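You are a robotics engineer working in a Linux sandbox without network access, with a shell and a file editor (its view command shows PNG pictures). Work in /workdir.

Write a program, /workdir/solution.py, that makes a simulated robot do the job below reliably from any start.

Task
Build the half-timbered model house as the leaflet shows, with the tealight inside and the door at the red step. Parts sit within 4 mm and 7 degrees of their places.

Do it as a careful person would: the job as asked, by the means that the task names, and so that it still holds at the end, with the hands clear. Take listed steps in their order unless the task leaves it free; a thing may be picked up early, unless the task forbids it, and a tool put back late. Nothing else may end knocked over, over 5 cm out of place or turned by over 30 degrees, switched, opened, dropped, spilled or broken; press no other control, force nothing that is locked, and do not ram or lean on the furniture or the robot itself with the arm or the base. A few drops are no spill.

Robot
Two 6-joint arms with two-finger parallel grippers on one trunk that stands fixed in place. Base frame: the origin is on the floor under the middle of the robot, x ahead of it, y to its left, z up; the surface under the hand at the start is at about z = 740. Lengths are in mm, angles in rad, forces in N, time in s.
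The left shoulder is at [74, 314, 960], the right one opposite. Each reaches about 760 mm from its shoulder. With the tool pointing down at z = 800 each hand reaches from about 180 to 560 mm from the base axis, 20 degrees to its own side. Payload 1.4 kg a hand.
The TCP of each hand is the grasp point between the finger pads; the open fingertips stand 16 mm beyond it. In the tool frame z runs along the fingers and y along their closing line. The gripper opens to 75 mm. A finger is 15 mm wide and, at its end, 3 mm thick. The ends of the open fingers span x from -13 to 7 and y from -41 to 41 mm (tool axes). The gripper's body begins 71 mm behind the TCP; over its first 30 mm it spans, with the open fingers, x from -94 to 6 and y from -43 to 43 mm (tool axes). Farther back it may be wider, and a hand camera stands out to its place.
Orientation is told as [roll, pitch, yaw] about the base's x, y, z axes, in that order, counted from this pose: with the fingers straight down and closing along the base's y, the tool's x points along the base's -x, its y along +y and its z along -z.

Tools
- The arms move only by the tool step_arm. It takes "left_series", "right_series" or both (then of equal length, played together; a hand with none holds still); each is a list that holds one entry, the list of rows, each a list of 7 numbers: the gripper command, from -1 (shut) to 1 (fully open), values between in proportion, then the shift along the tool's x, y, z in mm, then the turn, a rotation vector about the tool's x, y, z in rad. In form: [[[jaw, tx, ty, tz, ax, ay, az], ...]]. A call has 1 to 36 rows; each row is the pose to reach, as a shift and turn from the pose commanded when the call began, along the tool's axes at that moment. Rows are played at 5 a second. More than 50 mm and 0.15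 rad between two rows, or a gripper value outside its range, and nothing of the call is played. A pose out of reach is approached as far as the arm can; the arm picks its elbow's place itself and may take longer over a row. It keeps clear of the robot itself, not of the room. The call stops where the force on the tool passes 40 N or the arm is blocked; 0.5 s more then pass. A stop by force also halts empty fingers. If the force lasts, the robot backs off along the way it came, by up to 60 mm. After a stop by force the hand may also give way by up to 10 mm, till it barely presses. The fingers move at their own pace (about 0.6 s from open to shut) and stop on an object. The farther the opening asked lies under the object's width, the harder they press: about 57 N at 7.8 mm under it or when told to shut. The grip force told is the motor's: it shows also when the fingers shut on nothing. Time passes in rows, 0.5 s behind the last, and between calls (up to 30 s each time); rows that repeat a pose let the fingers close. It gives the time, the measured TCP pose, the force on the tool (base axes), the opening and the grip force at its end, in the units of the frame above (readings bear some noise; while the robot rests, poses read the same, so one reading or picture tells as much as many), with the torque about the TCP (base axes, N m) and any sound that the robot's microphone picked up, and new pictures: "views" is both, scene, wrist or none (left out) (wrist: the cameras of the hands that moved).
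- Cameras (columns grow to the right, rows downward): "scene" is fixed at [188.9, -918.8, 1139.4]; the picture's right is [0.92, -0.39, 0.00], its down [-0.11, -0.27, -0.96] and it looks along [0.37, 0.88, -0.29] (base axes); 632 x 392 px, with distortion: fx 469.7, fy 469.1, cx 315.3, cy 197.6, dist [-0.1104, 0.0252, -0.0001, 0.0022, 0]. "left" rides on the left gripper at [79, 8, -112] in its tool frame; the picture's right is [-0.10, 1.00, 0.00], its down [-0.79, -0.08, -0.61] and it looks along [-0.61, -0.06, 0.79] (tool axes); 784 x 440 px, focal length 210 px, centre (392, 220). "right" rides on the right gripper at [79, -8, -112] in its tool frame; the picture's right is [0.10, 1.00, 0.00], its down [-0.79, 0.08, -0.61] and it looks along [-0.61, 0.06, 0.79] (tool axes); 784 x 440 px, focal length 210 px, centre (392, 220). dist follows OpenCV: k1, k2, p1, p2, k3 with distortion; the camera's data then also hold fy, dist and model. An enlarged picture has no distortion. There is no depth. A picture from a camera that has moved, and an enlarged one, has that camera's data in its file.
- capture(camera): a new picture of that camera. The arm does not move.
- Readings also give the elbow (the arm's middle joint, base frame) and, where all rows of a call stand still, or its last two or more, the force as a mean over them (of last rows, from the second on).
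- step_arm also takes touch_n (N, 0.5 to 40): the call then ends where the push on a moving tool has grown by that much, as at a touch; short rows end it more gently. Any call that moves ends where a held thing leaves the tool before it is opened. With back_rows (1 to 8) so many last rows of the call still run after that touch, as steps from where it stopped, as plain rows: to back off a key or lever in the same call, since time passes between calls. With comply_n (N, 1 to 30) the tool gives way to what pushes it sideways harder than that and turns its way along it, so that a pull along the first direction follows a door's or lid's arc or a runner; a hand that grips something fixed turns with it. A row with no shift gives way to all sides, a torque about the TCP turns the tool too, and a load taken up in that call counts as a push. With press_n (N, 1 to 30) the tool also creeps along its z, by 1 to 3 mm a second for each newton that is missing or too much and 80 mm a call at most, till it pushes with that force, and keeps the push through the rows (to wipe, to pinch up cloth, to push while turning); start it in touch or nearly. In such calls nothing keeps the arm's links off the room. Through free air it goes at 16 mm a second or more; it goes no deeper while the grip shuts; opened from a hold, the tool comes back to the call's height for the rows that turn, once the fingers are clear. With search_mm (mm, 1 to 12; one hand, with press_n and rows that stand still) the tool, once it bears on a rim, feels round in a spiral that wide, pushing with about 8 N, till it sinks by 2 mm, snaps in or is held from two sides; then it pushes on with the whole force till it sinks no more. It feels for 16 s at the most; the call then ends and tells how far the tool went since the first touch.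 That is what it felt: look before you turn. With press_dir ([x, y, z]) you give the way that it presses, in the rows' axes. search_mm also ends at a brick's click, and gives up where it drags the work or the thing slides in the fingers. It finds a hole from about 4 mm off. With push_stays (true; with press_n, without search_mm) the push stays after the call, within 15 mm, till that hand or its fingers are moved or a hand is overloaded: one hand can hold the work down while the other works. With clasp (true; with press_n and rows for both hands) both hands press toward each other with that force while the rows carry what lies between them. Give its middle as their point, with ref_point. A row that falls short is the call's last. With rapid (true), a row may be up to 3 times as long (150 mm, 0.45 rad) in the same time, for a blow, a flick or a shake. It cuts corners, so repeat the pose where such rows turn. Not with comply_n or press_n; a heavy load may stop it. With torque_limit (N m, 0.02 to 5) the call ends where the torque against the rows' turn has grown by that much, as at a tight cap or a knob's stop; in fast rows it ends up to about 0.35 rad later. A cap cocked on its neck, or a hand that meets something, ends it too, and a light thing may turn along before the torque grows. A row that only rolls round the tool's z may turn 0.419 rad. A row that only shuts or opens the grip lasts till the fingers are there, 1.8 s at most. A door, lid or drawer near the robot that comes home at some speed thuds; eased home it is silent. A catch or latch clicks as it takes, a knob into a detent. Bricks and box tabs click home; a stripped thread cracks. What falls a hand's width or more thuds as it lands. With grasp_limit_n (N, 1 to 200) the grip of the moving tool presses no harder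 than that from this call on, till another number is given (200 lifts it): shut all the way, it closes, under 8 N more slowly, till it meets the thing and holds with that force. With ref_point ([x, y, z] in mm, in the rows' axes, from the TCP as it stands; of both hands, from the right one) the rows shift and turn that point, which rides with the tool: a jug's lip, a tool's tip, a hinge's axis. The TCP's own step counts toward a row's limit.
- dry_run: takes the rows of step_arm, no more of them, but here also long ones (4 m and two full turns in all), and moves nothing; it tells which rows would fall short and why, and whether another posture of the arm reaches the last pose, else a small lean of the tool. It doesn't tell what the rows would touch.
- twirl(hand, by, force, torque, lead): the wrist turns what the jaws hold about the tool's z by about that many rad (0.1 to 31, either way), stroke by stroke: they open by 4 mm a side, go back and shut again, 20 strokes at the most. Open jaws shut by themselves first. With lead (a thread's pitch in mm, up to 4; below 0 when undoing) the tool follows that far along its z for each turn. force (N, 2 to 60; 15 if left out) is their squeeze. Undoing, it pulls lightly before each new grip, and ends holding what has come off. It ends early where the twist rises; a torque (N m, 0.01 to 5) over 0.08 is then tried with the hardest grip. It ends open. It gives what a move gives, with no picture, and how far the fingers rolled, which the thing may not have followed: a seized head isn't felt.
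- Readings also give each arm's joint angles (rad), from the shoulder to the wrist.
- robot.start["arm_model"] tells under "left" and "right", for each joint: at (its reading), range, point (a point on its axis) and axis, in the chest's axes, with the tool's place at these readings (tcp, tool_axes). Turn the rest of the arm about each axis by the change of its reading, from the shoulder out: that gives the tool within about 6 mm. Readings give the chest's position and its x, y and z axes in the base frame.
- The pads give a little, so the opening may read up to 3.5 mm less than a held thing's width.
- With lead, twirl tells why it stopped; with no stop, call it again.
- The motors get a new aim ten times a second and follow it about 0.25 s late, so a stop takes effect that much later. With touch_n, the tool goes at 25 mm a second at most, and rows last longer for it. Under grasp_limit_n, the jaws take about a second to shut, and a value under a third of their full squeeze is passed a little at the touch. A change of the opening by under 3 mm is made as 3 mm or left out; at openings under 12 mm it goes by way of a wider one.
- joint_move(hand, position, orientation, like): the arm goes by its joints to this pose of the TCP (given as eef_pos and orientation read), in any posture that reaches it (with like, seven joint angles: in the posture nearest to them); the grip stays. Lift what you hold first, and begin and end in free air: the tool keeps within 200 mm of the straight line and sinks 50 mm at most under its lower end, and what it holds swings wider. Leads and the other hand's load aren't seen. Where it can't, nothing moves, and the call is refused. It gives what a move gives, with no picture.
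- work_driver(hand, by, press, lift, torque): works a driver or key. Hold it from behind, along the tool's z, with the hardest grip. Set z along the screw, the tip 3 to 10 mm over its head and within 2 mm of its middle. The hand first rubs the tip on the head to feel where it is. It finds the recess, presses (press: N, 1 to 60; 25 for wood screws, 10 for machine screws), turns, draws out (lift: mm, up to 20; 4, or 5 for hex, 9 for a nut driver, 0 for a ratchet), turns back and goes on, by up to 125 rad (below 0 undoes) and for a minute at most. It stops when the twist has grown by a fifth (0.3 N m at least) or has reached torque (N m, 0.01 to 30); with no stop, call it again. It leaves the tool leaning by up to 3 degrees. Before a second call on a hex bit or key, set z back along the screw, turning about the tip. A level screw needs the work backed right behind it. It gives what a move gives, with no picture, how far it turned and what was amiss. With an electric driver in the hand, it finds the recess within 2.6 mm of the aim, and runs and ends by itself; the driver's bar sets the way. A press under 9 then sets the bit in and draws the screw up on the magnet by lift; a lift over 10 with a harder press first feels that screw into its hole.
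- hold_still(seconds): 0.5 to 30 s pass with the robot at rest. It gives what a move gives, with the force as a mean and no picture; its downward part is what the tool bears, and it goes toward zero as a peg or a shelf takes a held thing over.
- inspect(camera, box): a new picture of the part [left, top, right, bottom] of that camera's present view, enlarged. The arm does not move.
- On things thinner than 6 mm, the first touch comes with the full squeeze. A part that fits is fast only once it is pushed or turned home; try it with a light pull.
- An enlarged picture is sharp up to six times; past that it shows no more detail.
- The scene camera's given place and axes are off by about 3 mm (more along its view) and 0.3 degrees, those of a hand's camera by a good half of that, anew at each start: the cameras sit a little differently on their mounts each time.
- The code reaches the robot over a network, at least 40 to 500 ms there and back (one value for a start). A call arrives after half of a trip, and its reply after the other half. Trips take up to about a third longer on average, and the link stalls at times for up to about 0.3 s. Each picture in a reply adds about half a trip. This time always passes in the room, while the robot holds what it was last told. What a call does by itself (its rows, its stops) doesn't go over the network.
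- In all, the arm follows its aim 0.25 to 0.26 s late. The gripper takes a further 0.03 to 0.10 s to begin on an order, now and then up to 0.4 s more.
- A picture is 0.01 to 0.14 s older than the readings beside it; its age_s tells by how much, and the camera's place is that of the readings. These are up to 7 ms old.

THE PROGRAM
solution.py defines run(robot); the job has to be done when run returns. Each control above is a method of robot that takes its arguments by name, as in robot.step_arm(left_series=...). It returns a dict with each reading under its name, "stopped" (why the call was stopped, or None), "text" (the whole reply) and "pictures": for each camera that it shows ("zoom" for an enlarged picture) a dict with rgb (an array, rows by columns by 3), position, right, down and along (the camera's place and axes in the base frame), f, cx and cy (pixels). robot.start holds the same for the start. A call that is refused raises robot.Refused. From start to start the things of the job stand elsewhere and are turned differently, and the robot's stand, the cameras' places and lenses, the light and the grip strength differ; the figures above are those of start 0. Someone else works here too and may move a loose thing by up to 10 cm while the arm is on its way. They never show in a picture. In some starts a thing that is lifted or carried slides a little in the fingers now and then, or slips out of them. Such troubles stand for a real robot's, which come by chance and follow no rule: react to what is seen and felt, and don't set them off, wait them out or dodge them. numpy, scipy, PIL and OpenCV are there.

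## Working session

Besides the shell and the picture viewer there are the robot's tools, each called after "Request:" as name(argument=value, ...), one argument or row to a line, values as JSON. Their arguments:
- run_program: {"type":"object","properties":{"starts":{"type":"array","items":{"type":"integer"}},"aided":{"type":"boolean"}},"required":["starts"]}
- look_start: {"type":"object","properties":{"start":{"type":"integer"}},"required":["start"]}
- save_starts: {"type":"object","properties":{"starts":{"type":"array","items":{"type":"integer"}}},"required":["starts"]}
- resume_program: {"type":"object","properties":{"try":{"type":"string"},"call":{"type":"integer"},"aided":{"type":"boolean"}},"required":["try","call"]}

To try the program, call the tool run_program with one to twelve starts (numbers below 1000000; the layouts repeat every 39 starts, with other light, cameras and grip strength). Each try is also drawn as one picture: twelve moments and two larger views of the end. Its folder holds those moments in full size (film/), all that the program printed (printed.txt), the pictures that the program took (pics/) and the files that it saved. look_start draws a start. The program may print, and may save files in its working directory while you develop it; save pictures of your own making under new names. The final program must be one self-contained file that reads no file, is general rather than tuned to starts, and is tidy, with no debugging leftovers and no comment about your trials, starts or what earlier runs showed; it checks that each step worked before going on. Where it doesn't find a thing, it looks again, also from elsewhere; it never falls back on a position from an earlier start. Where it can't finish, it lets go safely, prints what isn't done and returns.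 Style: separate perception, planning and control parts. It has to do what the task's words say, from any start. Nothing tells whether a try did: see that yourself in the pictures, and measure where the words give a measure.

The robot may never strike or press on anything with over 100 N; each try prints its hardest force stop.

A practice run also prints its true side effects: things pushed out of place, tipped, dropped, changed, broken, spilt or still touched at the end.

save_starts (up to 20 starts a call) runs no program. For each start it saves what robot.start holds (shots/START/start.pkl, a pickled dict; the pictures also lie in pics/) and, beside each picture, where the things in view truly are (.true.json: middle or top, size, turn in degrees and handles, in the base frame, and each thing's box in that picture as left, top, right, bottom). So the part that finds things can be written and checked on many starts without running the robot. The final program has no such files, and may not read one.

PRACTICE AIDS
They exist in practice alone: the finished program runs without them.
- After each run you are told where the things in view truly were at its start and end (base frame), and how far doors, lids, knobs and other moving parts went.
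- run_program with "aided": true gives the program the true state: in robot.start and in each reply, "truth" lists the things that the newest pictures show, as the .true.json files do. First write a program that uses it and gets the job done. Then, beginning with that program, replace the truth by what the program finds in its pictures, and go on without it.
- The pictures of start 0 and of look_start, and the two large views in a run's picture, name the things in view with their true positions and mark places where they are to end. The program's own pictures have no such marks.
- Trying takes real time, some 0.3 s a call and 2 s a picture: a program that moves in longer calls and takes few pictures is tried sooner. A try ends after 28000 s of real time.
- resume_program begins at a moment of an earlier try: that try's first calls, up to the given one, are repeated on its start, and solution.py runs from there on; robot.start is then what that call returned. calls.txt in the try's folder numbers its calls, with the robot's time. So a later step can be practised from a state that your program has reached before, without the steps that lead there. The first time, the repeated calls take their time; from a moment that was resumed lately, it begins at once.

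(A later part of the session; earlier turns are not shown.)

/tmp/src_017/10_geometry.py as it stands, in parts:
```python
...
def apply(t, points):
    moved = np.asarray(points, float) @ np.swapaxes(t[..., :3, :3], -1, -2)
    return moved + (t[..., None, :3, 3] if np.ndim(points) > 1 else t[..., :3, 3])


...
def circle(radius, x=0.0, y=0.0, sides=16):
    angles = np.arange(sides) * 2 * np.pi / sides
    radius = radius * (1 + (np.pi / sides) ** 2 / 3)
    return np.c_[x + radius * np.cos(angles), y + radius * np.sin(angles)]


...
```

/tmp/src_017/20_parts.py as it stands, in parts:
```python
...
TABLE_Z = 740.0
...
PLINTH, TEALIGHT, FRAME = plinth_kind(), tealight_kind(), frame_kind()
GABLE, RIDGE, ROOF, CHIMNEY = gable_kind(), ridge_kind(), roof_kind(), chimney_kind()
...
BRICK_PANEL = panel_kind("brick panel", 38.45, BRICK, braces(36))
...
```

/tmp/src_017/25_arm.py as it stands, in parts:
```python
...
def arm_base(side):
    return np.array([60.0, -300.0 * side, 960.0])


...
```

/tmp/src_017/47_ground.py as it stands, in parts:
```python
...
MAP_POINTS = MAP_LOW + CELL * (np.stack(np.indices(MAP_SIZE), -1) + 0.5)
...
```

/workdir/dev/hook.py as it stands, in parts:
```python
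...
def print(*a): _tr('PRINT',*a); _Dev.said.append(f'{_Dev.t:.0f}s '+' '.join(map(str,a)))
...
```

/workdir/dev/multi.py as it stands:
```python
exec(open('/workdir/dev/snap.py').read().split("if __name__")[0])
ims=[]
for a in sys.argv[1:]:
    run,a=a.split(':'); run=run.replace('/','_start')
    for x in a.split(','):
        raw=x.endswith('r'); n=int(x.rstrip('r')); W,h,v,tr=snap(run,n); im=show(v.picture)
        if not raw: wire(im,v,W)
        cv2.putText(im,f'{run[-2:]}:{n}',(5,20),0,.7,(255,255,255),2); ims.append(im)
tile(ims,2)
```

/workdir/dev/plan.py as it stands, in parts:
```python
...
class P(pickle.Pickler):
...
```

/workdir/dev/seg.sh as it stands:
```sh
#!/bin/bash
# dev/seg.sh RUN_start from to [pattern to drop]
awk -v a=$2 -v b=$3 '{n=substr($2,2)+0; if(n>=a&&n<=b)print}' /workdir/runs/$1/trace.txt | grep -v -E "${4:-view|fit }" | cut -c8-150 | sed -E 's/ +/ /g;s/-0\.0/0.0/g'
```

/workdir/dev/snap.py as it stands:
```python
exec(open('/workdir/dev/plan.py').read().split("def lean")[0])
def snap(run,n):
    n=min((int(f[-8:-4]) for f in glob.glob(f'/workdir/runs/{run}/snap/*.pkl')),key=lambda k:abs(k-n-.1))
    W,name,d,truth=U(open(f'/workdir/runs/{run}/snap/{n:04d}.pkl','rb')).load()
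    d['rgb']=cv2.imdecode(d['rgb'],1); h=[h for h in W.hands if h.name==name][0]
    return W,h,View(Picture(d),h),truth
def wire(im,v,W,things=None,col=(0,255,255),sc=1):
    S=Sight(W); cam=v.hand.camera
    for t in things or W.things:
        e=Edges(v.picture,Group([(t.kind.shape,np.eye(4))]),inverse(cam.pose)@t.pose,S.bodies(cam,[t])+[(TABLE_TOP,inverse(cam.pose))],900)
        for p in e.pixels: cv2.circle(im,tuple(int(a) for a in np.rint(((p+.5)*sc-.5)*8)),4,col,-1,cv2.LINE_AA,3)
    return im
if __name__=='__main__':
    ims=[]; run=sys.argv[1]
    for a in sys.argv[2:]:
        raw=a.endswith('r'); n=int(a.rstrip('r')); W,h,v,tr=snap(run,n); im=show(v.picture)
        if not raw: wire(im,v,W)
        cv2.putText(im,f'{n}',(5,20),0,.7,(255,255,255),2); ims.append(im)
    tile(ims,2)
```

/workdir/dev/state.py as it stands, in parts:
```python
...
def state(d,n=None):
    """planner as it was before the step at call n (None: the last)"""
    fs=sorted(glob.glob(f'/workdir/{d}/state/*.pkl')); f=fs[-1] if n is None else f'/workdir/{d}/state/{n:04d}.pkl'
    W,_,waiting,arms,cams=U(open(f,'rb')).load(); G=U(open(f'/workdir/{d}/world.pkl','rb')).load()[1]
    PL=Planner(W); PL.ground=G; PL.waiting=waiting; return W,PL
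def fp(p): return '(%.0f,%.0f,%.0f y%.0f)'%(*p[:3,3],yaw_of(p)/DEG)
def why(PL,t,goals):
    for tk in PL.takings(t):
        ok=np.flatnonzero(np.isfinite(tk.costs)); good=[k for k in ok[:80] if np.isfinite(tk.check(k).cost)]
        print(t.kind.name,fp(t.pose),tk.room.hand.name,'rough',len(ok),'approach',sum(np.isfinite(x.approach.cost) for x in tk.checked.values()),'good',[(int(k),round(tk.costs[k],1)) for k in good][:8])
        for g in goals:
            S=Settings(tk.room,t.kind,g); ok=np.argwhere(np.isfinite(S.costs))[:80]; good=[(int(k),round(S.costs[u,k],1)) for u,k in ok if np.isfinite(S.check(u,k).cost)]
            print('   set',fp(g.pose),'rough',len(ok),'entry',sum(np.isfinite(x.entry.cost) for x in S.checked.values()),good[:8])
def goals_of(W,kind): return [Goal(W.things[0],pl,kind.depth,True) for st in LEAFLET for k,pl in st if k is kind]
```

View /workdir/v/m.png

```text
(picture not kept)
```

```bash
cd /workdir && cat src/30_vision.py
```

```text
# ======================================================================
# Perception: fitting a known shape to the edges in a picture
# ======================================================================

LOG_COLOURS = np.log(np.array(list(COLOURS.values()), float) + 10)


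class Picture:
    """A pinhole picture; pixel coordinates count from the middle of the first pixel."""

    def __init__(self, data):
        self.rgb = np.ascontiguousarray(data["rgb"])
        self.f = float(data["f"])
        self.centre = np.array([data["cx"], data["cy"]]) - 0.5
        self.size = np.array(self.rgb.shape[1::-1])
        axes = np.c_[data["right"], data["down"], data["along"]]
        self.told = pose(data["position"], Rotation.from_matrix(axes).as_matrix())
        self.light = cv2.GaussianBlur(self.rgb.astype(np.float32) + 10, (0, 0), 0.7)
        self.logs = np.log(self.light)

    def project(self, points):
        return self.f * points[..., :2] / np.maximum(points[..., 2:], 1e-3) + self.centre

    def rays(self, pixels):
        return np.c_[(pixels - self.centre) / self.f, np.ones(len(pixels))]

    def shows(self, pixels, margin=3):
        u, v = pixels[..., 0], pixels[..., 1]
        return (u > margin) & (v > margin) & (u < self.size[0] - 1 - margin) & (v < self.size[1] - 1 - margin)


def sample(image, pixels):
    grid = np.ascontiguousarray(pixels, np.float32)
    return cv2.remap(image, grid, None, cv2.INTER_LINEAR, borderMode=cv2.BORDER_REPLICATE)


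def cast_scene(scene, rays):
    """Depth and colour along camera rays, for shapes posed in the camera's frame."""
    depth = np.full(len(rays), np.inf)
    colour = np.full(len(rays), UNKNOWN)
    ways = unit(rays)
    for shape, place in scene:
        middle = apply(place, shape.middle)
        near = np.flatnonzero(middle @ middle - np.maximum(ways @ middle, 0) ** 2 < shape.radius ** 2)
        if len(near):
            reach, hit = shape.cast(inverse(place)[:3, 3], rays[near] @ place[:3, :3])
            first = reach < depth[near]
            depth[near[first]], colour[near[first]] = reach[first], hit[first]
    return depth, colour


class Edges:
    """The edge points of a group that a picture should show, and what it shows beside them."""

    def __init__(self, picture, group, place, others, count=500):
        rows = group.outline
        sight = rows[:, :3] - inverse(place)[:3, 3]
        left, right = (sight * rows[:, 6:9]).sum(1) < 0, (sight * rows[:, 9:12]).sum(1) < 0
        sharp = (rows[:, 6:9] * rows[:, 9:12]).sum(1) < 0.85
        points = apply(place, rows[:, :3])
        keep = np.where(sharp, left | right, left ^ right) & (points[:, 2] > 25)
        keep &= picture.shows(picture.project(points))
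        rows, points = rows[keep], points[keep]
        pixels = picture.project(points)
        along = picture.project(points + rows[:, 3:6] @ place[:3, :3].T * 0.1) - pixels
        lengths = np.linalg.norm(along, axis=1) * 10 * rows[:, 12]
        self.pitch = max(3.0, lengths.sum() / (2 * count))
        keep = np.diff(np.floor(np.r_[0, np.cumsum(lengths)] / self.pitch)) > 0
        rows, points, pixels, along = rows[keep], points[keep], pixels[keep], unit(along[keep])
        normals = np.c_[-along[:, 1], along[:, 0]]

        beside = np.vstack([pixels, pixels - 1.5 * normals, pixels + 1.5 * normals])
        depth, colour = cast_scene(group.posed(place) + others, picture.rays(beside))
        depth, colour = depth.reshape(3, -1), colour.reshape(3, -1)
        bend = np.abs(points[:, 2] / depth[1] + points[:, 2] / depth[2] - 2) * picture.f
        keep = (depth[0] > points[:, 2] - 0.4) & ((colour[1] != colour[2]) | (bend > 0.3))
        keep &= (colour[1:] != HAND).all(0)

        self.picture = picture
        self.rows, self.pixels, self.normals = rows[keep], pixels[keep], normals[keep]
        self.colours = colour[1:, keep]
        self.contrast = LOG_COLOURS[self.colours[1]] - LOG_COLOURS[self.colours[0]]
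        self.contrast[(self.colours == UNKNOWN).any(0)] = 0
        points = points[keep]
        self.gradient = picture.f / points[:, 2:] * np.c_[
            self.normals, -(self.normals * points[:, :2]).sum(1) / points[:, 2]] @ place[:3, :3]
        self.jacobian = np.c_[self.gradient, np.cross(self.rows[:, :3], self.gradient)]
        self.jacobian[:, 5] *= not group.round_about_z
        self.trust = np.clip(np.linalg.norm(self.contrast, axis=1) / 0.6, 0.35, 1.0)

    def evidence(self, reach, near=False):
        """How much the picture looks like each edge, from -reach to reach pixels across it."""
        steps = np.arange(-reach - 2, reach + 3)
        line = self.pixels[:, None] + steps[:, None] * self.normals[:, None]
        along = np.c_[self.normals[:, 1], -self.normals[:, 0]][:, None]
        profile = sum(sample(self.picture.light, line + k * along) for k in (-2.4, -1.2, 0, 1.2, 2.4))
        # A logarithm draws an edge toward its dark side, so an edge that is near gets one fixed scale.
        profile = profile / profile[:, reach - 2:reach + 7].mean(1, keepdims=True) if near else np.log(profile)
        change = profile[:, 2:] - profile[:, :-2]
        change = (change[:, :-2] + 2 * change[:, 1:-1] + change[:, 2:]) / 3

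        # Shade changes brightness but not hue, so the two are judged apart.
        bright = change.mean(2)
        hue = change - bright[..., None]
        want_bright = self.contrast.mean(1)
        want_hue = self.contrast - want_bright[:, None]
        hue_size = np.linalg.norm(want_hue, axis=1)[:, None]
        hue_match = np.einsum("nkc,nc->nk", hue, unit(want_hue))
        sure = np.clip(np.abs(want_bright) / 0.6, 0, 1)[:, None]
        signed = bright * np.sign(want_bright)[:, None]
        strength = np.maximum(signed, -signed * (1 - sure))
        by_hue = np.clip(hue_size / 0.25, 0, 1)
        strength = np.maximum(strength * (1 - 0.6 * by_hue) + 2.5 * by_hue * hue_match, 0)
        strength *= self.picture.shows(line[:, 2:-2], 1)
        return strength


def find_peaks(strength, most=4):
    """The strongest local maxima of each row: sub-pixel offsets from its middle, and merits."""
    a, b, c = strength[:, :-2], strength[:, 1:-1], strength[:, 2:]
    height = np.where((b > a) & (b >= c), b, 0)
    order = np.argsort(-height, axis=1)[:, :most]
    a, b, c, height = (np.take_along_axis(v, order, 1) for v in (a, b, c, height))
    offset = order + 1 - strength.shape[1] // 2 + 0.5 * (a - c) / np.minimum(a - 2 * b + c, -1e-6)
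    merit = height ** 2 / (height ** 2 + 0.07 ** 2) * np.sqrt(height / (height[:, :1] + 1e-6))
    return np.where(height > 0, offset, 1e3), merit


def search_twist(edges, covariance, mean, rng):
    """The small motion that lays the most edges on the picture's, by a narrowing random search."""
    root = np.linalg.cholesky(covariance + 1e-12 * np.eye(6))
    sway = np.linalg.norm(edges.jacobian @ root, axis=1)
    reach = int(np.clip(3 * np.percentile(sway, 90) + 4, 6, 90))
    strength = edges.evidence(reach)
    crest = strength >= cv2.dilate(strength, np.ones((1, 5), np.uint8))
    merit = np.where(crest, strength ** 2 / (strength ** 2 + 0.1 ** 2), 0) * edges.trust[:, None]
    pick = np.arange(0, len(merit), max(1, len(merit) // 220))
    merit, effect, start = merit[pick], edges.jacobian[pick] @ root, edges.jacobian[pick] @ mean
    sizes, axes = np.linalg.eigh(effect.T @ effect / len(pick))
    steps = np.arange(merit.shape[1])
    tries = rng.normal(size=(2500, 6)) * 1.15
    tries[0] = 0
    blur = max(1.2, np.median(sway) / 3.5)
    while True:
        field = np.zeros((len(merit), len(steps) + 2))
        for k in range(-int(2.5 * blur), int(2.5 * blur) + 1):
            moved = merit[:, np.clip(steps + k, 0, len(steps) - 1)]
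            field[:, 1:-1] = np.maximum(field[:, 1:-1], moved * np.exp(-0.5 * (k / blur) ** 2))
        for _ in range(2):
            at = np.clip(np.rint(tries @ effect.T + start).astype(int) + reach + 1, 0, len(steps) + 1)
            score = field[np.arange(len(pick)), at].mean(1) - 0.004 * (tries ** 2).sum(1)
            best = tries[np.argsort(-score)[:60]]
            jitter = np.minimum(0.6 * blur / np.sqrt(np.maximum(sizes, 1e-9)), 0.45)
            tries = np.vstack([best, np.repeat(best, 14, 0) + rng.normal(size=(840, 6)) * jitter @ axes.T])
        if blur <= 1.2:
            return mean + root @ best[0]
        blur = max(1.2, blur / 1.8)


class Fit:
    """A shape's pose in the camera's frame, with what the edges alone tell of it."""

    def __init__(self, place, edges=None, information=None, pull=None, quality=0.0):
        self.place, self.edges, self.quality = place, edges, quality
        self.information, self.pull = information, pull  # for a twist in the shape's frame
        self.count = 0 if edges is None else len(edges.pixels)


def fit_edges(picture, group, guess, covariance, others, start=None):
    """Refines a guessed pose in the camera's frame, where the others may hide parts of the group."""
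    rng = np.random.default_rng(0)
    prior = np.linalg.inv(covariance + np.diag([1e-6] * 3 + [1e-10] * 3))
    place = guess if start is None else start

    for stage in range(2 if start is None else 0):
        edges = Edges(picture, group, place, others)
        if len(edges.pixels) < 12:
            return Fit(guess)
        room = covariance
        if stage:
            room = np.linalg.inv(prior + edges.jacobian.T @ edges.jacobian / len(edges.pixels) / 12)
        place = place @ twist_pose(search_twist(edges, room, np.zeros(6), rng))

    for widths in ((2.5, 1.8, 1.3), (1.3, 1.0, 0.8), (0.8, 0.8, 0.8)):
        edges = Edges(picture, group, place, others)
        if len(edges.pixels) < 12:
            return Fit(guess)
        offsets, merits = find_peaks(edges.evidence(7, True))
        drift = pose_twist(inverse(guess) @ place)
        twist = np.zeros(6)
        for width in widths:
            miss = offsets - (edges.jacobian @ twist)[:, None]
            odds = merits * np.exp(-0.5 * (miss / width) ** 2)
            share = odds / (odds.sum(1, keepdims=True) + 0.12)
            weight = edges.trust * min(1.0, edges.pitch / 12) / max(0.5, width * 0.6) ** 2
            information = edges.jacobian.T @ (edges.jacobian * (weight * share.sum(1))[:, None])
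            pull = edges.jacobian.T @ (weight * (share * offsets).sum(1))
            twist = np.linalg.solve(information + prior, pull - prior @ drift)
        place = place @ twist_pose(twist)
    edges.miss, edges.match = (share * miss).sum(1) / (share.sum(1) + 1e-9), share.sum(1)
    edges.found = (merits * np.exp(-0.5 * (miss / 1.2) ** 2)).max(1)
    quality = float(edges.found @ edges.trust / edges.trust.sum())
    return Fit(place, edges, information, pull - information @ twist, quality)
```

```bash
cd /workdir && dev/seg.sh 017_start18 542 580 "view|fit (pl|gab)" | cut -c1-110; python3 dev/multi.py 017/18:556,557 017/19:638,639
```

```text
c542 jaw 0 -> 25.3 grip 49.7
c543 glide miss [-0.7 0.5 -2.7] w 25.3
c543 SET roof half (349,94,899 y-60) cost 0.2 lean 54 
c544 travel right 4 [308 70 937] w 25.3
c545 fit roof half q0.66 n659 [-0.1 -0.3 -0.4][0.2 0.0 -0.2] 
c545 fit roof half q0.66 n660 [-0.1 -0.3 -0.4][0.1 0.0 -0.2] wide
c546 fit roof half q0.71 n606 [-1.9 1.2 -0.3][-0.1 0.4 -0.4] 
c546 work [1.2 -6.0 32.1][-0.8 0.1 0.6] seat [-0.2 -0.3] sd [0.20 0.20 0.18 0.13 0.11 0.12]
c547 settle miss [0.3 0.5 -0.9] [0.1 0.0 -0.1] sag [-0.1 -0.1 0.5]
c548 fit roof half q0.67 n659 [0.0 -0.2 0.3][0.2 -0.1 0.2] 
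c548 fit roof half q0.67 n659 [0.0 -0.2 0.3][0.2 -0.1 0.2] wide
c549 fit roof half q0.61 n570 [-0.9 0.3 -0.1][-0.3 0.0 0.5] 
c549 work [-1.0 1.1 12.2][-0.2 0.1 0.2] seat [-0.1 -0.3] sd [0.15 0.15 0.16 0.09 0.09 0.10]
c550 press 13 to 2.5 f0 [-0.7 4.2 3.6][0.3 0.0 -0.4] aim [0.0 2.2] [0.0 0.0] w 25.3
c551 press 6 to -1.5 f0.0 [-1.2 4.4 0.4][0.4 0.2 0.1] aim [0.0 2.2] [0.0 0.0] w 25.3
c552 press 6 to -1.5 f1.5 [-0.3 4.8 -0.1][0.7 0.1 -0.1] aim [0.0 -0.4] [0.0 0.0] w 25.3
c554 jaw 44 -> 44.2 grip 0.1
c555 glide miss [2.1 2.4 3.1] w 44.2
c556 fit roof half q0.72 n737 [0.3 -3.1 0.4][0.0 0.1 0.1] 
c556 fit roof half q0.72 n737 [0.3 -3.1 0.4][0.0 0.1 0.1] wide
c557 fit roof half q0.52 n432 [-1.6 -1.4 -0.6][-1.5 -0.2 0.4] 
c557 PRINT Setback: the roof half stands 5.6 mm and 0 degrees off.
c557 TAKE roof half right (352,97,904 y-60) cost 0.2 lean 35 slack 0 grip [0.0 -4.7 16.5] cpu 134
c558 travel right 3 [335 88 961] w 50.2
c559 fit roof half q0.33 n674 [0.1 0.3 -0.6][-0.3 -0.1 0.3] 
c560 glide miss [-0.4 0.0 0.3] w 50.2
c561 fit roof half q0.30 n670 [0.1 -1.0 -0.6][-0.3 -0.1 0.1] 
c563 settle miss [1.0 0.5 0.5] [0.2 0.0 -0.1] sag [-0.2 0.0 0.5]
c564 jaw 0 -> 25.3 grip 49.7
c565 glide miss [1.6 1.2 1.6] w 25.3
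c565 SET roof half (349,94,899 y-60) cost 0.1 lean 35 
c566 travel right 2 [314 73 937] w 25.3
c567 fit roof half q0.65 n643 [0.0 -5.9 0.9][0.0 -0.1 0.3] 
c567 fit roof half q0.64 n643 [0.0 -6.0 0.8][-0.1 -0.1 0.4] wide
c568 fit roof half q0.70 n589 [-2.5 1.0 0.2][-0.2 0.4 -0.6] 
c568 work [2.9 -7.0 30.3][-0.6 0.1 0.0] seat [0.1 -0.2] sd [0.22 0.18 0.19 0.11 0.11 0.12]
c569 settle miss [-0.2 -0.4 0.0] [0.0 0.1 -0.1] sag [-0.2 0.0 0.5]
c570 fit roof half q0.64 n658 [0.1 -0.3 0.3][-0.3 -0.1 0.2] 
c570 fit roof half q0.64 n658 [0.1 -0.3 0.3][-0.3 -0.1 0.2] wide
c571 fit roof half q0.63 n550 [-0.5 0.2 0.5][-0.1 0.0 0.5] 
c571 work [-1.3 0.5 13.8][-0.4 0.1 0.3] seat [0.2 -0.3] sd [0.16 0.13 0.17 0.08 0.09 0.09]
c572 press 13 to 2.5 f0 [-0.3 1.7 6.8][-0.3 0.4 0.2] aim [0.0 2.2] [0.0 0.0] w 25.3
c573 fit roof half q0.62 n659 [0.0 -0.1 0.4][0.4 -0.2 0.1] 
c573 fit roof half q0.62 n660 [0.0 -0.1 0.4][0.4 -0.2 0.1] wide
c574 fit roof half q0.56 n530 [-0.6 0.3 0.2][-0.4 0.1 0.0] 
c574 work [-1.6 0.2 7.8][-0.2 0.0 -0.1] seat [0.4 0.1] sd [0.15 0.14 0.17 0.10 0.09 0.09]
c575 press 13 to 2.5 f0 [0.0 2.6 4.6][0.1 0.0 -0.2] aim [0.0 2.2] [0.6 0.8] w 25.3
c576 press 6 to -1.4 f0.0 [-1.3 2.4 1.3][0.0 0.4 -0.1] aim [0.0 2.2] [0.6 0.8] w 25.3
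c577 press 6 to -1.5 f1.5 [0.4 3.2 -0.5][0.4 0.1 0.0] aim [0.0 -0.4] [0.6 0.8] w 25.3
c579 jaw 44 -> 44.2 grip 0.1
c580 glide miss [1.4 1.2 0.1] w 44.2
```

View /workdir/v/m.png

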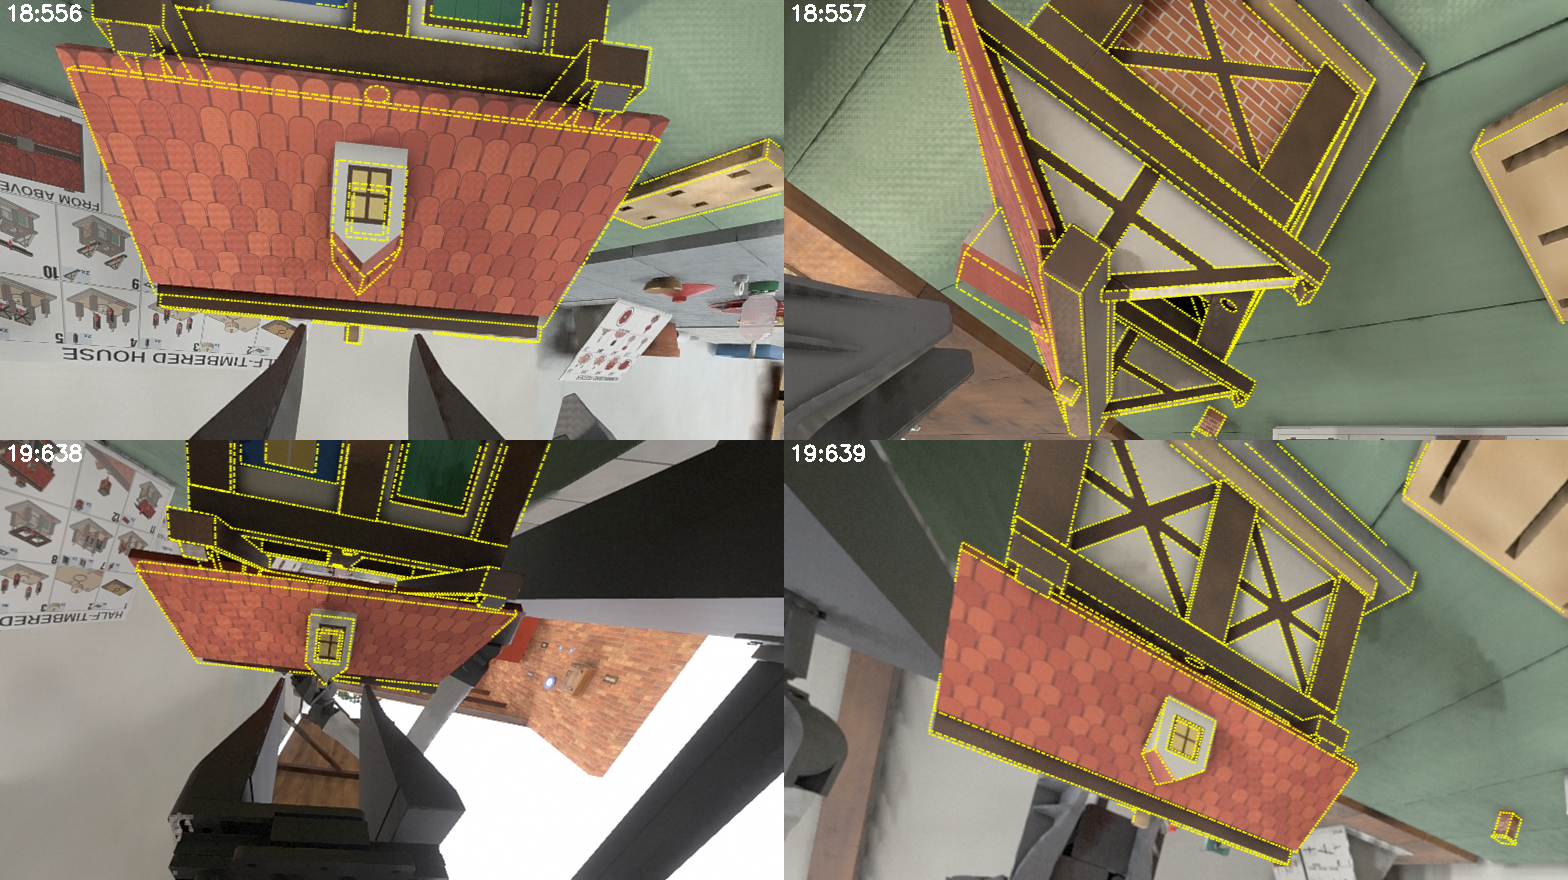

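```bash
cd /workdir && dev/seg.sh 017_start37 683 715 "view|fit (pl|gab|rid)" | cut -c1-100 | sed -n '1,2p;9,42p'; python3 dev/multi.py 017/37:696,697,708,709
```

```text
c683 fit roof half q0.71 n650 [-0.1 -0.3 0.2][0.5 -0.1 0.3] 
c683 fit roof half q0.71 n650 [-0.1 -0.3 0.2][0.5 -0.1 0.3] wide
c687 fit chimney q0.76 n196 [6.3 0.8 -7.2][-0.1 0.0 -1.2] wide
c688 glide miss [1.0 -0.8 3.1] w 50.9
c689 fit chimney q0.77 n197 [-2.1 -0.4 -2.8][0.0 1.0 -0.2] 
c689 fit chimney q0.77 n198 [-2.1 -0.3 -2.8][0.1 0.9 -1.0] wide
c690 settle miss [0.3 0.3 -0.3] [0.0 -0.1 0.0] sag [0.0 -0.1 0.4]
c691 jaw 0 -> 27.2 grip 50.7
c692 glide miss [1.5 -0.1 -3.8] w 27.2
c692 SET chimney (380,82,945 y-93) cost 0.3 lean 55 
c693 travel right 3 [383 76 1012] w 27.2
c694 fit chimney q0.85 n61 [-3.2 0.2 -0.4][0.0 2.1 0.1] 
c694 fit chimney q0.88 n62 [-3.8 0.2 0.2][0.0 5.1 0.1] wide
c695 fit chimney q0.74 n104 [-0.3 0.4 -0.4][-0.1 -2.3 -0.6] 
c695 work [-3.7 2.9 30.4][0.8 -0.5 -1.4] seat [-0.6 -0.5] sd [0.55 0.23 0.17 0.37 0.52 0.45]
c696 settle miss [-0.7 2.0 1.0] [0.4 -0.1 0.3] sag [0.0 -0.2 0.4]
c697 fit chimney q0.84 n94 [0.6 0.0 0.3][0.1 -0.1 0.0] 
c697 fit chimney q0.93 n110 [-0.6 0.0 1.3][0.0 6.7 0.2] wide
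c698 fit chimney q0.68 n65 [-0.7 -0.3 -1.0][0.0 -1.0 0.0] 
c698 work [-4.8 -2.2 16.7][0.1 6.1 0.4] seat [-0.6 -0.5] sd [0.43 0.15 0.15 0.20 0.46 0.38]
c699 press 13 to 4.7 f0 [-2.6 0.6 9.5][0.2 0.9 0.3] aim [0.0 0.0] [0.0 0.0] w 27.2
c700 fit chimney q0.87 n129 [0.6 0.0 0.4][0.0 0.5 0.2] 
c700 fit chimney q0.87 n129 [0.8 0.1 0.6][0.0 1.0 0.2] wide
c701 fit chimney q0.57 n65 [-0.7 -0.3 -0.8][-0.2 -0.2 0.0] 
c701 work [-2.9 0.1 8.8][0.3 0.8 0.2] seat [-0.4 -0.4] sd [0.37 0.14 0.14 0.17 0.38 0.33]
c702 press 13 to 4.7 f0 [-0.9 0.6 7.9][0.3 0.5 0.0] aim [0.0 0.0] [1.2 -0.1] w 27.2
c703 fit chimney q0.85 n140 [0.5 0.1 0.2][0.1 0.2 0.2] 
c703 fit chimney q0.85 n140 [0.6 0.1 0.3][0.1 0.5 0.2] wide
c704 fit chimney q0.70 n62 [0.6 -0.2 0.6][0.0 -0.1 -0.2] 
c704 work [-0.8 0.2 7.2][0.4 0.5 0.1] seat [-0.3 -0.5] sd [0.35 0.13 0.14 0.14 0.36 0.30]
c705 press 13 to 4.7 f0 [-1.3 1.0 11.2][0.6 0.9 0.1] aim [-0.3 0.2] [1.5 -0.1] w 27.2
c706 fit chimney q0.88 n129 [-0.1 0.1 0.0][0.0 0.2 0.1] 
c706 fit chimney q0.88 n129 [0.0 0.1 0.0][0.0 0.3 0.1] wide
c707 fit chimney q0.58 n61 [-0.1 -0.4 -0.3][-0.1 -0.1 -0.1] 
c707 work [-1.6 -0.4 10.8][0.5 0.8 0.6] seat [-0.3 -0.4] sd [0.35 0.12 0.14 0.13 0.36 0.27]
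c708 press 13 to 4.7 f0 [-1.1 2.2 11.5][0.6 1.2 -0.2] aim [0.1 0.3] [2.0 0.1] w 27.2
```

View /workdir/v/m.png

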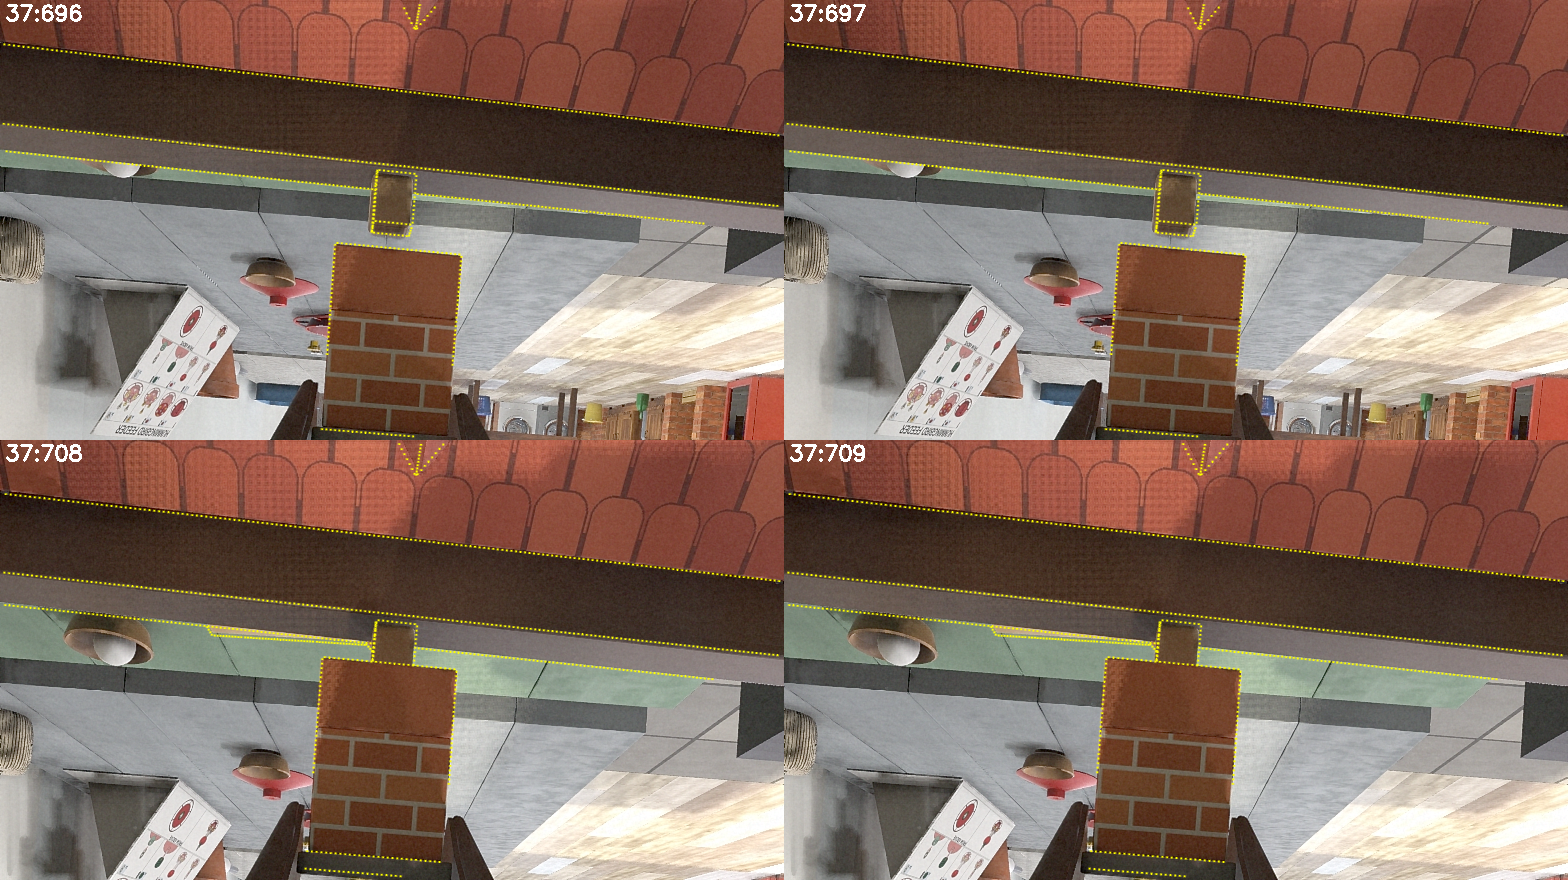

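```bash
cd /workdir && cat > /tmp/w.py <<'E'
exec(open('/workdir/dev/state.py').read())
def topmap(W,PL,name):
    im=np.full((700,560,3),255,np.uint8); P=lambda p:(int((700-p[1])*0.4),int((1000-p[0])*0.7*0.4/0.7))
    sc=0.55; im=np.full((int(900*sc),int(1400*sc),3),255,np.uint8); P=lambda p:(int((700-p[1])*sc),int((980-p[0])*sc))
    H=PL.ground.heights
    for i,j in np.argwhere(H>TABLE_Z+3): cv2.circle(im,P(MAP_POINTS[i,j]),1,(200,200,255) if H[i,j]<800 else (120,120,255),-1)
    for t in W.things:
        if t.known:
            for s in t.kind.hull.solids: cv2.polylines(im,[cv2.convexHull(np.array([P(p) for p in apply(t.pose,s.corners)]))],True,(0,0,0),1)
    for h in W.hands:
        for r in (450,600,700): cv2.circle(im,P(arm_base(h.side)),int(r*sc),(0,160,0),1)
    cv2.putText(im,name,(5,20),0,.7,(0,0,0),2); return im
ims=[]
for s,kind in ((22,BRICK_PANEL),(26,TEALIGHT),(31,TEALIGHT),(35,CHIMNEY),(16,ROOF)):
    W,PL=state(f'runs/017_start{s}'); print('---',s,fp(W.things[0].pose))
    for t in W.things:
        if t.kind is kind and not t.built: why(PL,t,goals_of(W,kind))
    ims.append(topmap(W,PL,str(s)))
ims.append(ims[0]*0+255)
cv2.imwrite('/workdir/v/m.png',np.vstack([np.hstack(ims[k:k+2]) for k in (0,2,4)]))
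E
python3 /tmp/w.py 2>&1 | cut -c1-200
```

```text
--- 22 (372,-90,740 y-19)
brick panel (475,214,743 y-79) left rough 263 approach 73 good [(1, np.float64(4.0)), (2, np.float64(2.1)), (3, np.float64(1.6)), (4, np.float64(1.3)), (5, np.float64(1.0)), (6, np.float64(0.8)), (7, 
   set (302,-66,765 y71) rough 80 entry 0 []
   set (444,-114,764 y71) rough 80 entry 0 []
brick panel (475,214,743 y-79) right rough 36 approach 30 good [(22, np.float64(3.2)), (23, np.float64(3.5)), (24, np.float64(6.1)), (64, np.float64(2.9)), (65, np.float64(4.4)), (66, np.float64(6.5))
   set (302,-66,765 y71) rough 80 entry 0 []
   set (444,-114,764 y71) rough 80 entry 21 [(7, np.float64(0.6)), (8, np.float64(0.1)), (9, np.float64(0.7)), (49, np.float64(0.3)), (50, np.float64(0.1)), (51, np.float64(0.4)), (92, np.float64(0.3)
--- 26 (355,49,741 y-70)
tealight (668,192,740 y71) left rough 9 approach 0 good []
   set (355,49,765 y-70) rough 80 entry 47 [(10, np.float64(2.6)), (11, np.float64(2.4)), (12, np.float64(2.3)), (29, np.float64(1.6)), (30, np.float64(1.4)), (31, np.float64(1.2)), (32, np.float64(1.
tealight (668,192,740 y71) right rough 0 approach 0 good []
   set (355,49,765 y-70) rough 80 entry 50 [(29, np.float64(1.6)), (30, np.float64(1.4)), (31, np.float64(1.2)), (65, np.float64(1.2)), (66, np.float64(1.2)), (67, np.float64(1.2)), (68, np.float64(1.
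--- 31 (356,-29,740 y3)
tealight (734,42,740 y-7) left rough 0 approach 0 good []
   set (356,-29,764 y3) rough 80 entry 52 [(8, np.float64(1.6)), (9, np.float64(1.4)), (10, np.float64(1.2)), (11, np.float64(1.8)), (44, np.float64(1.2)), (45, np.float64(1.1)), (46, np.float64(1.1))
tealight (734,42,740 y-7) right rough 0 approach 0 good []
   set (356,-29,764 y3) rough 80 entry 53 [(29, np.float64(1.6)), (30, np.float64(1.4)), (31, np.float64(1.2)), (32, np.float64(1.4)), (33, np.float64(2.0)), (55, np.float64(2.5)), (56, np.float64(2.6
--- 35 (368,32,740 y-8)
chimney (788,-321,740 y63) left rough 0 approach 0 good []
   set (369,33,945 y-8) rough 80 entry 80 [(0, np.float64(1.5)), (1, np.float64(1.0)), (2, np.float64(0.6)), (3, np.float64(0.4)), (4, np.float64(0.4)), (5, np.float64(0.3)), (6, np.float64(0.3)), (7,
chimney (788,-321,740 y63) right rough 0 approach 0 good []
   set (369,33,945 y-8) rough 80 entry 76 [(21, np.float64(0.3)), (22, np.float64(0.3)), (23, np.float64(0.3)), (24, np.float64(0.2)), (25, np.float64(0.2)), (26, np.float64(0.2)), (27, np.float64(0.2
--- 16 (330,-67,740 y174)
roof half (732,192,745 y-54) left rough 9 approach 6 good [(66, np.float64(4.8)), (67, np.float64(5.0)), (68, np.float64(7.0)), (108, np.float64(5.0)), (109, np.float64(5.6)), (110, np.float64(7.8))]
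   set (335,-28,900 y174) rough 30 entry 26 [(29, np.float64(0.6)), (30, np.float64(0.4)), (31, np.float64(0.3)), (32, np.float64(0.2)), (33, np.float64(0.2)), (70, np.float64(1.3)), (71, np.float64(0
   set (327,-107,899 y-6) rough 6 entry 0 []
roof half (732,192,745 y-54) right rough 0 approach 0 good []
   set (335,-28,900 y174) rough 19 entry 18 [(0, np.float64(0.1)), (1, np.float64(0.1)), (2, np.float64(0.1)), (42, np.float64(0.1)), (43, np.float64(0.1)), (44, np.float64(0.1)), (45, np.float64(0.1)
   set (327,-107,899 y-6) rough 54 entry 0 []
```

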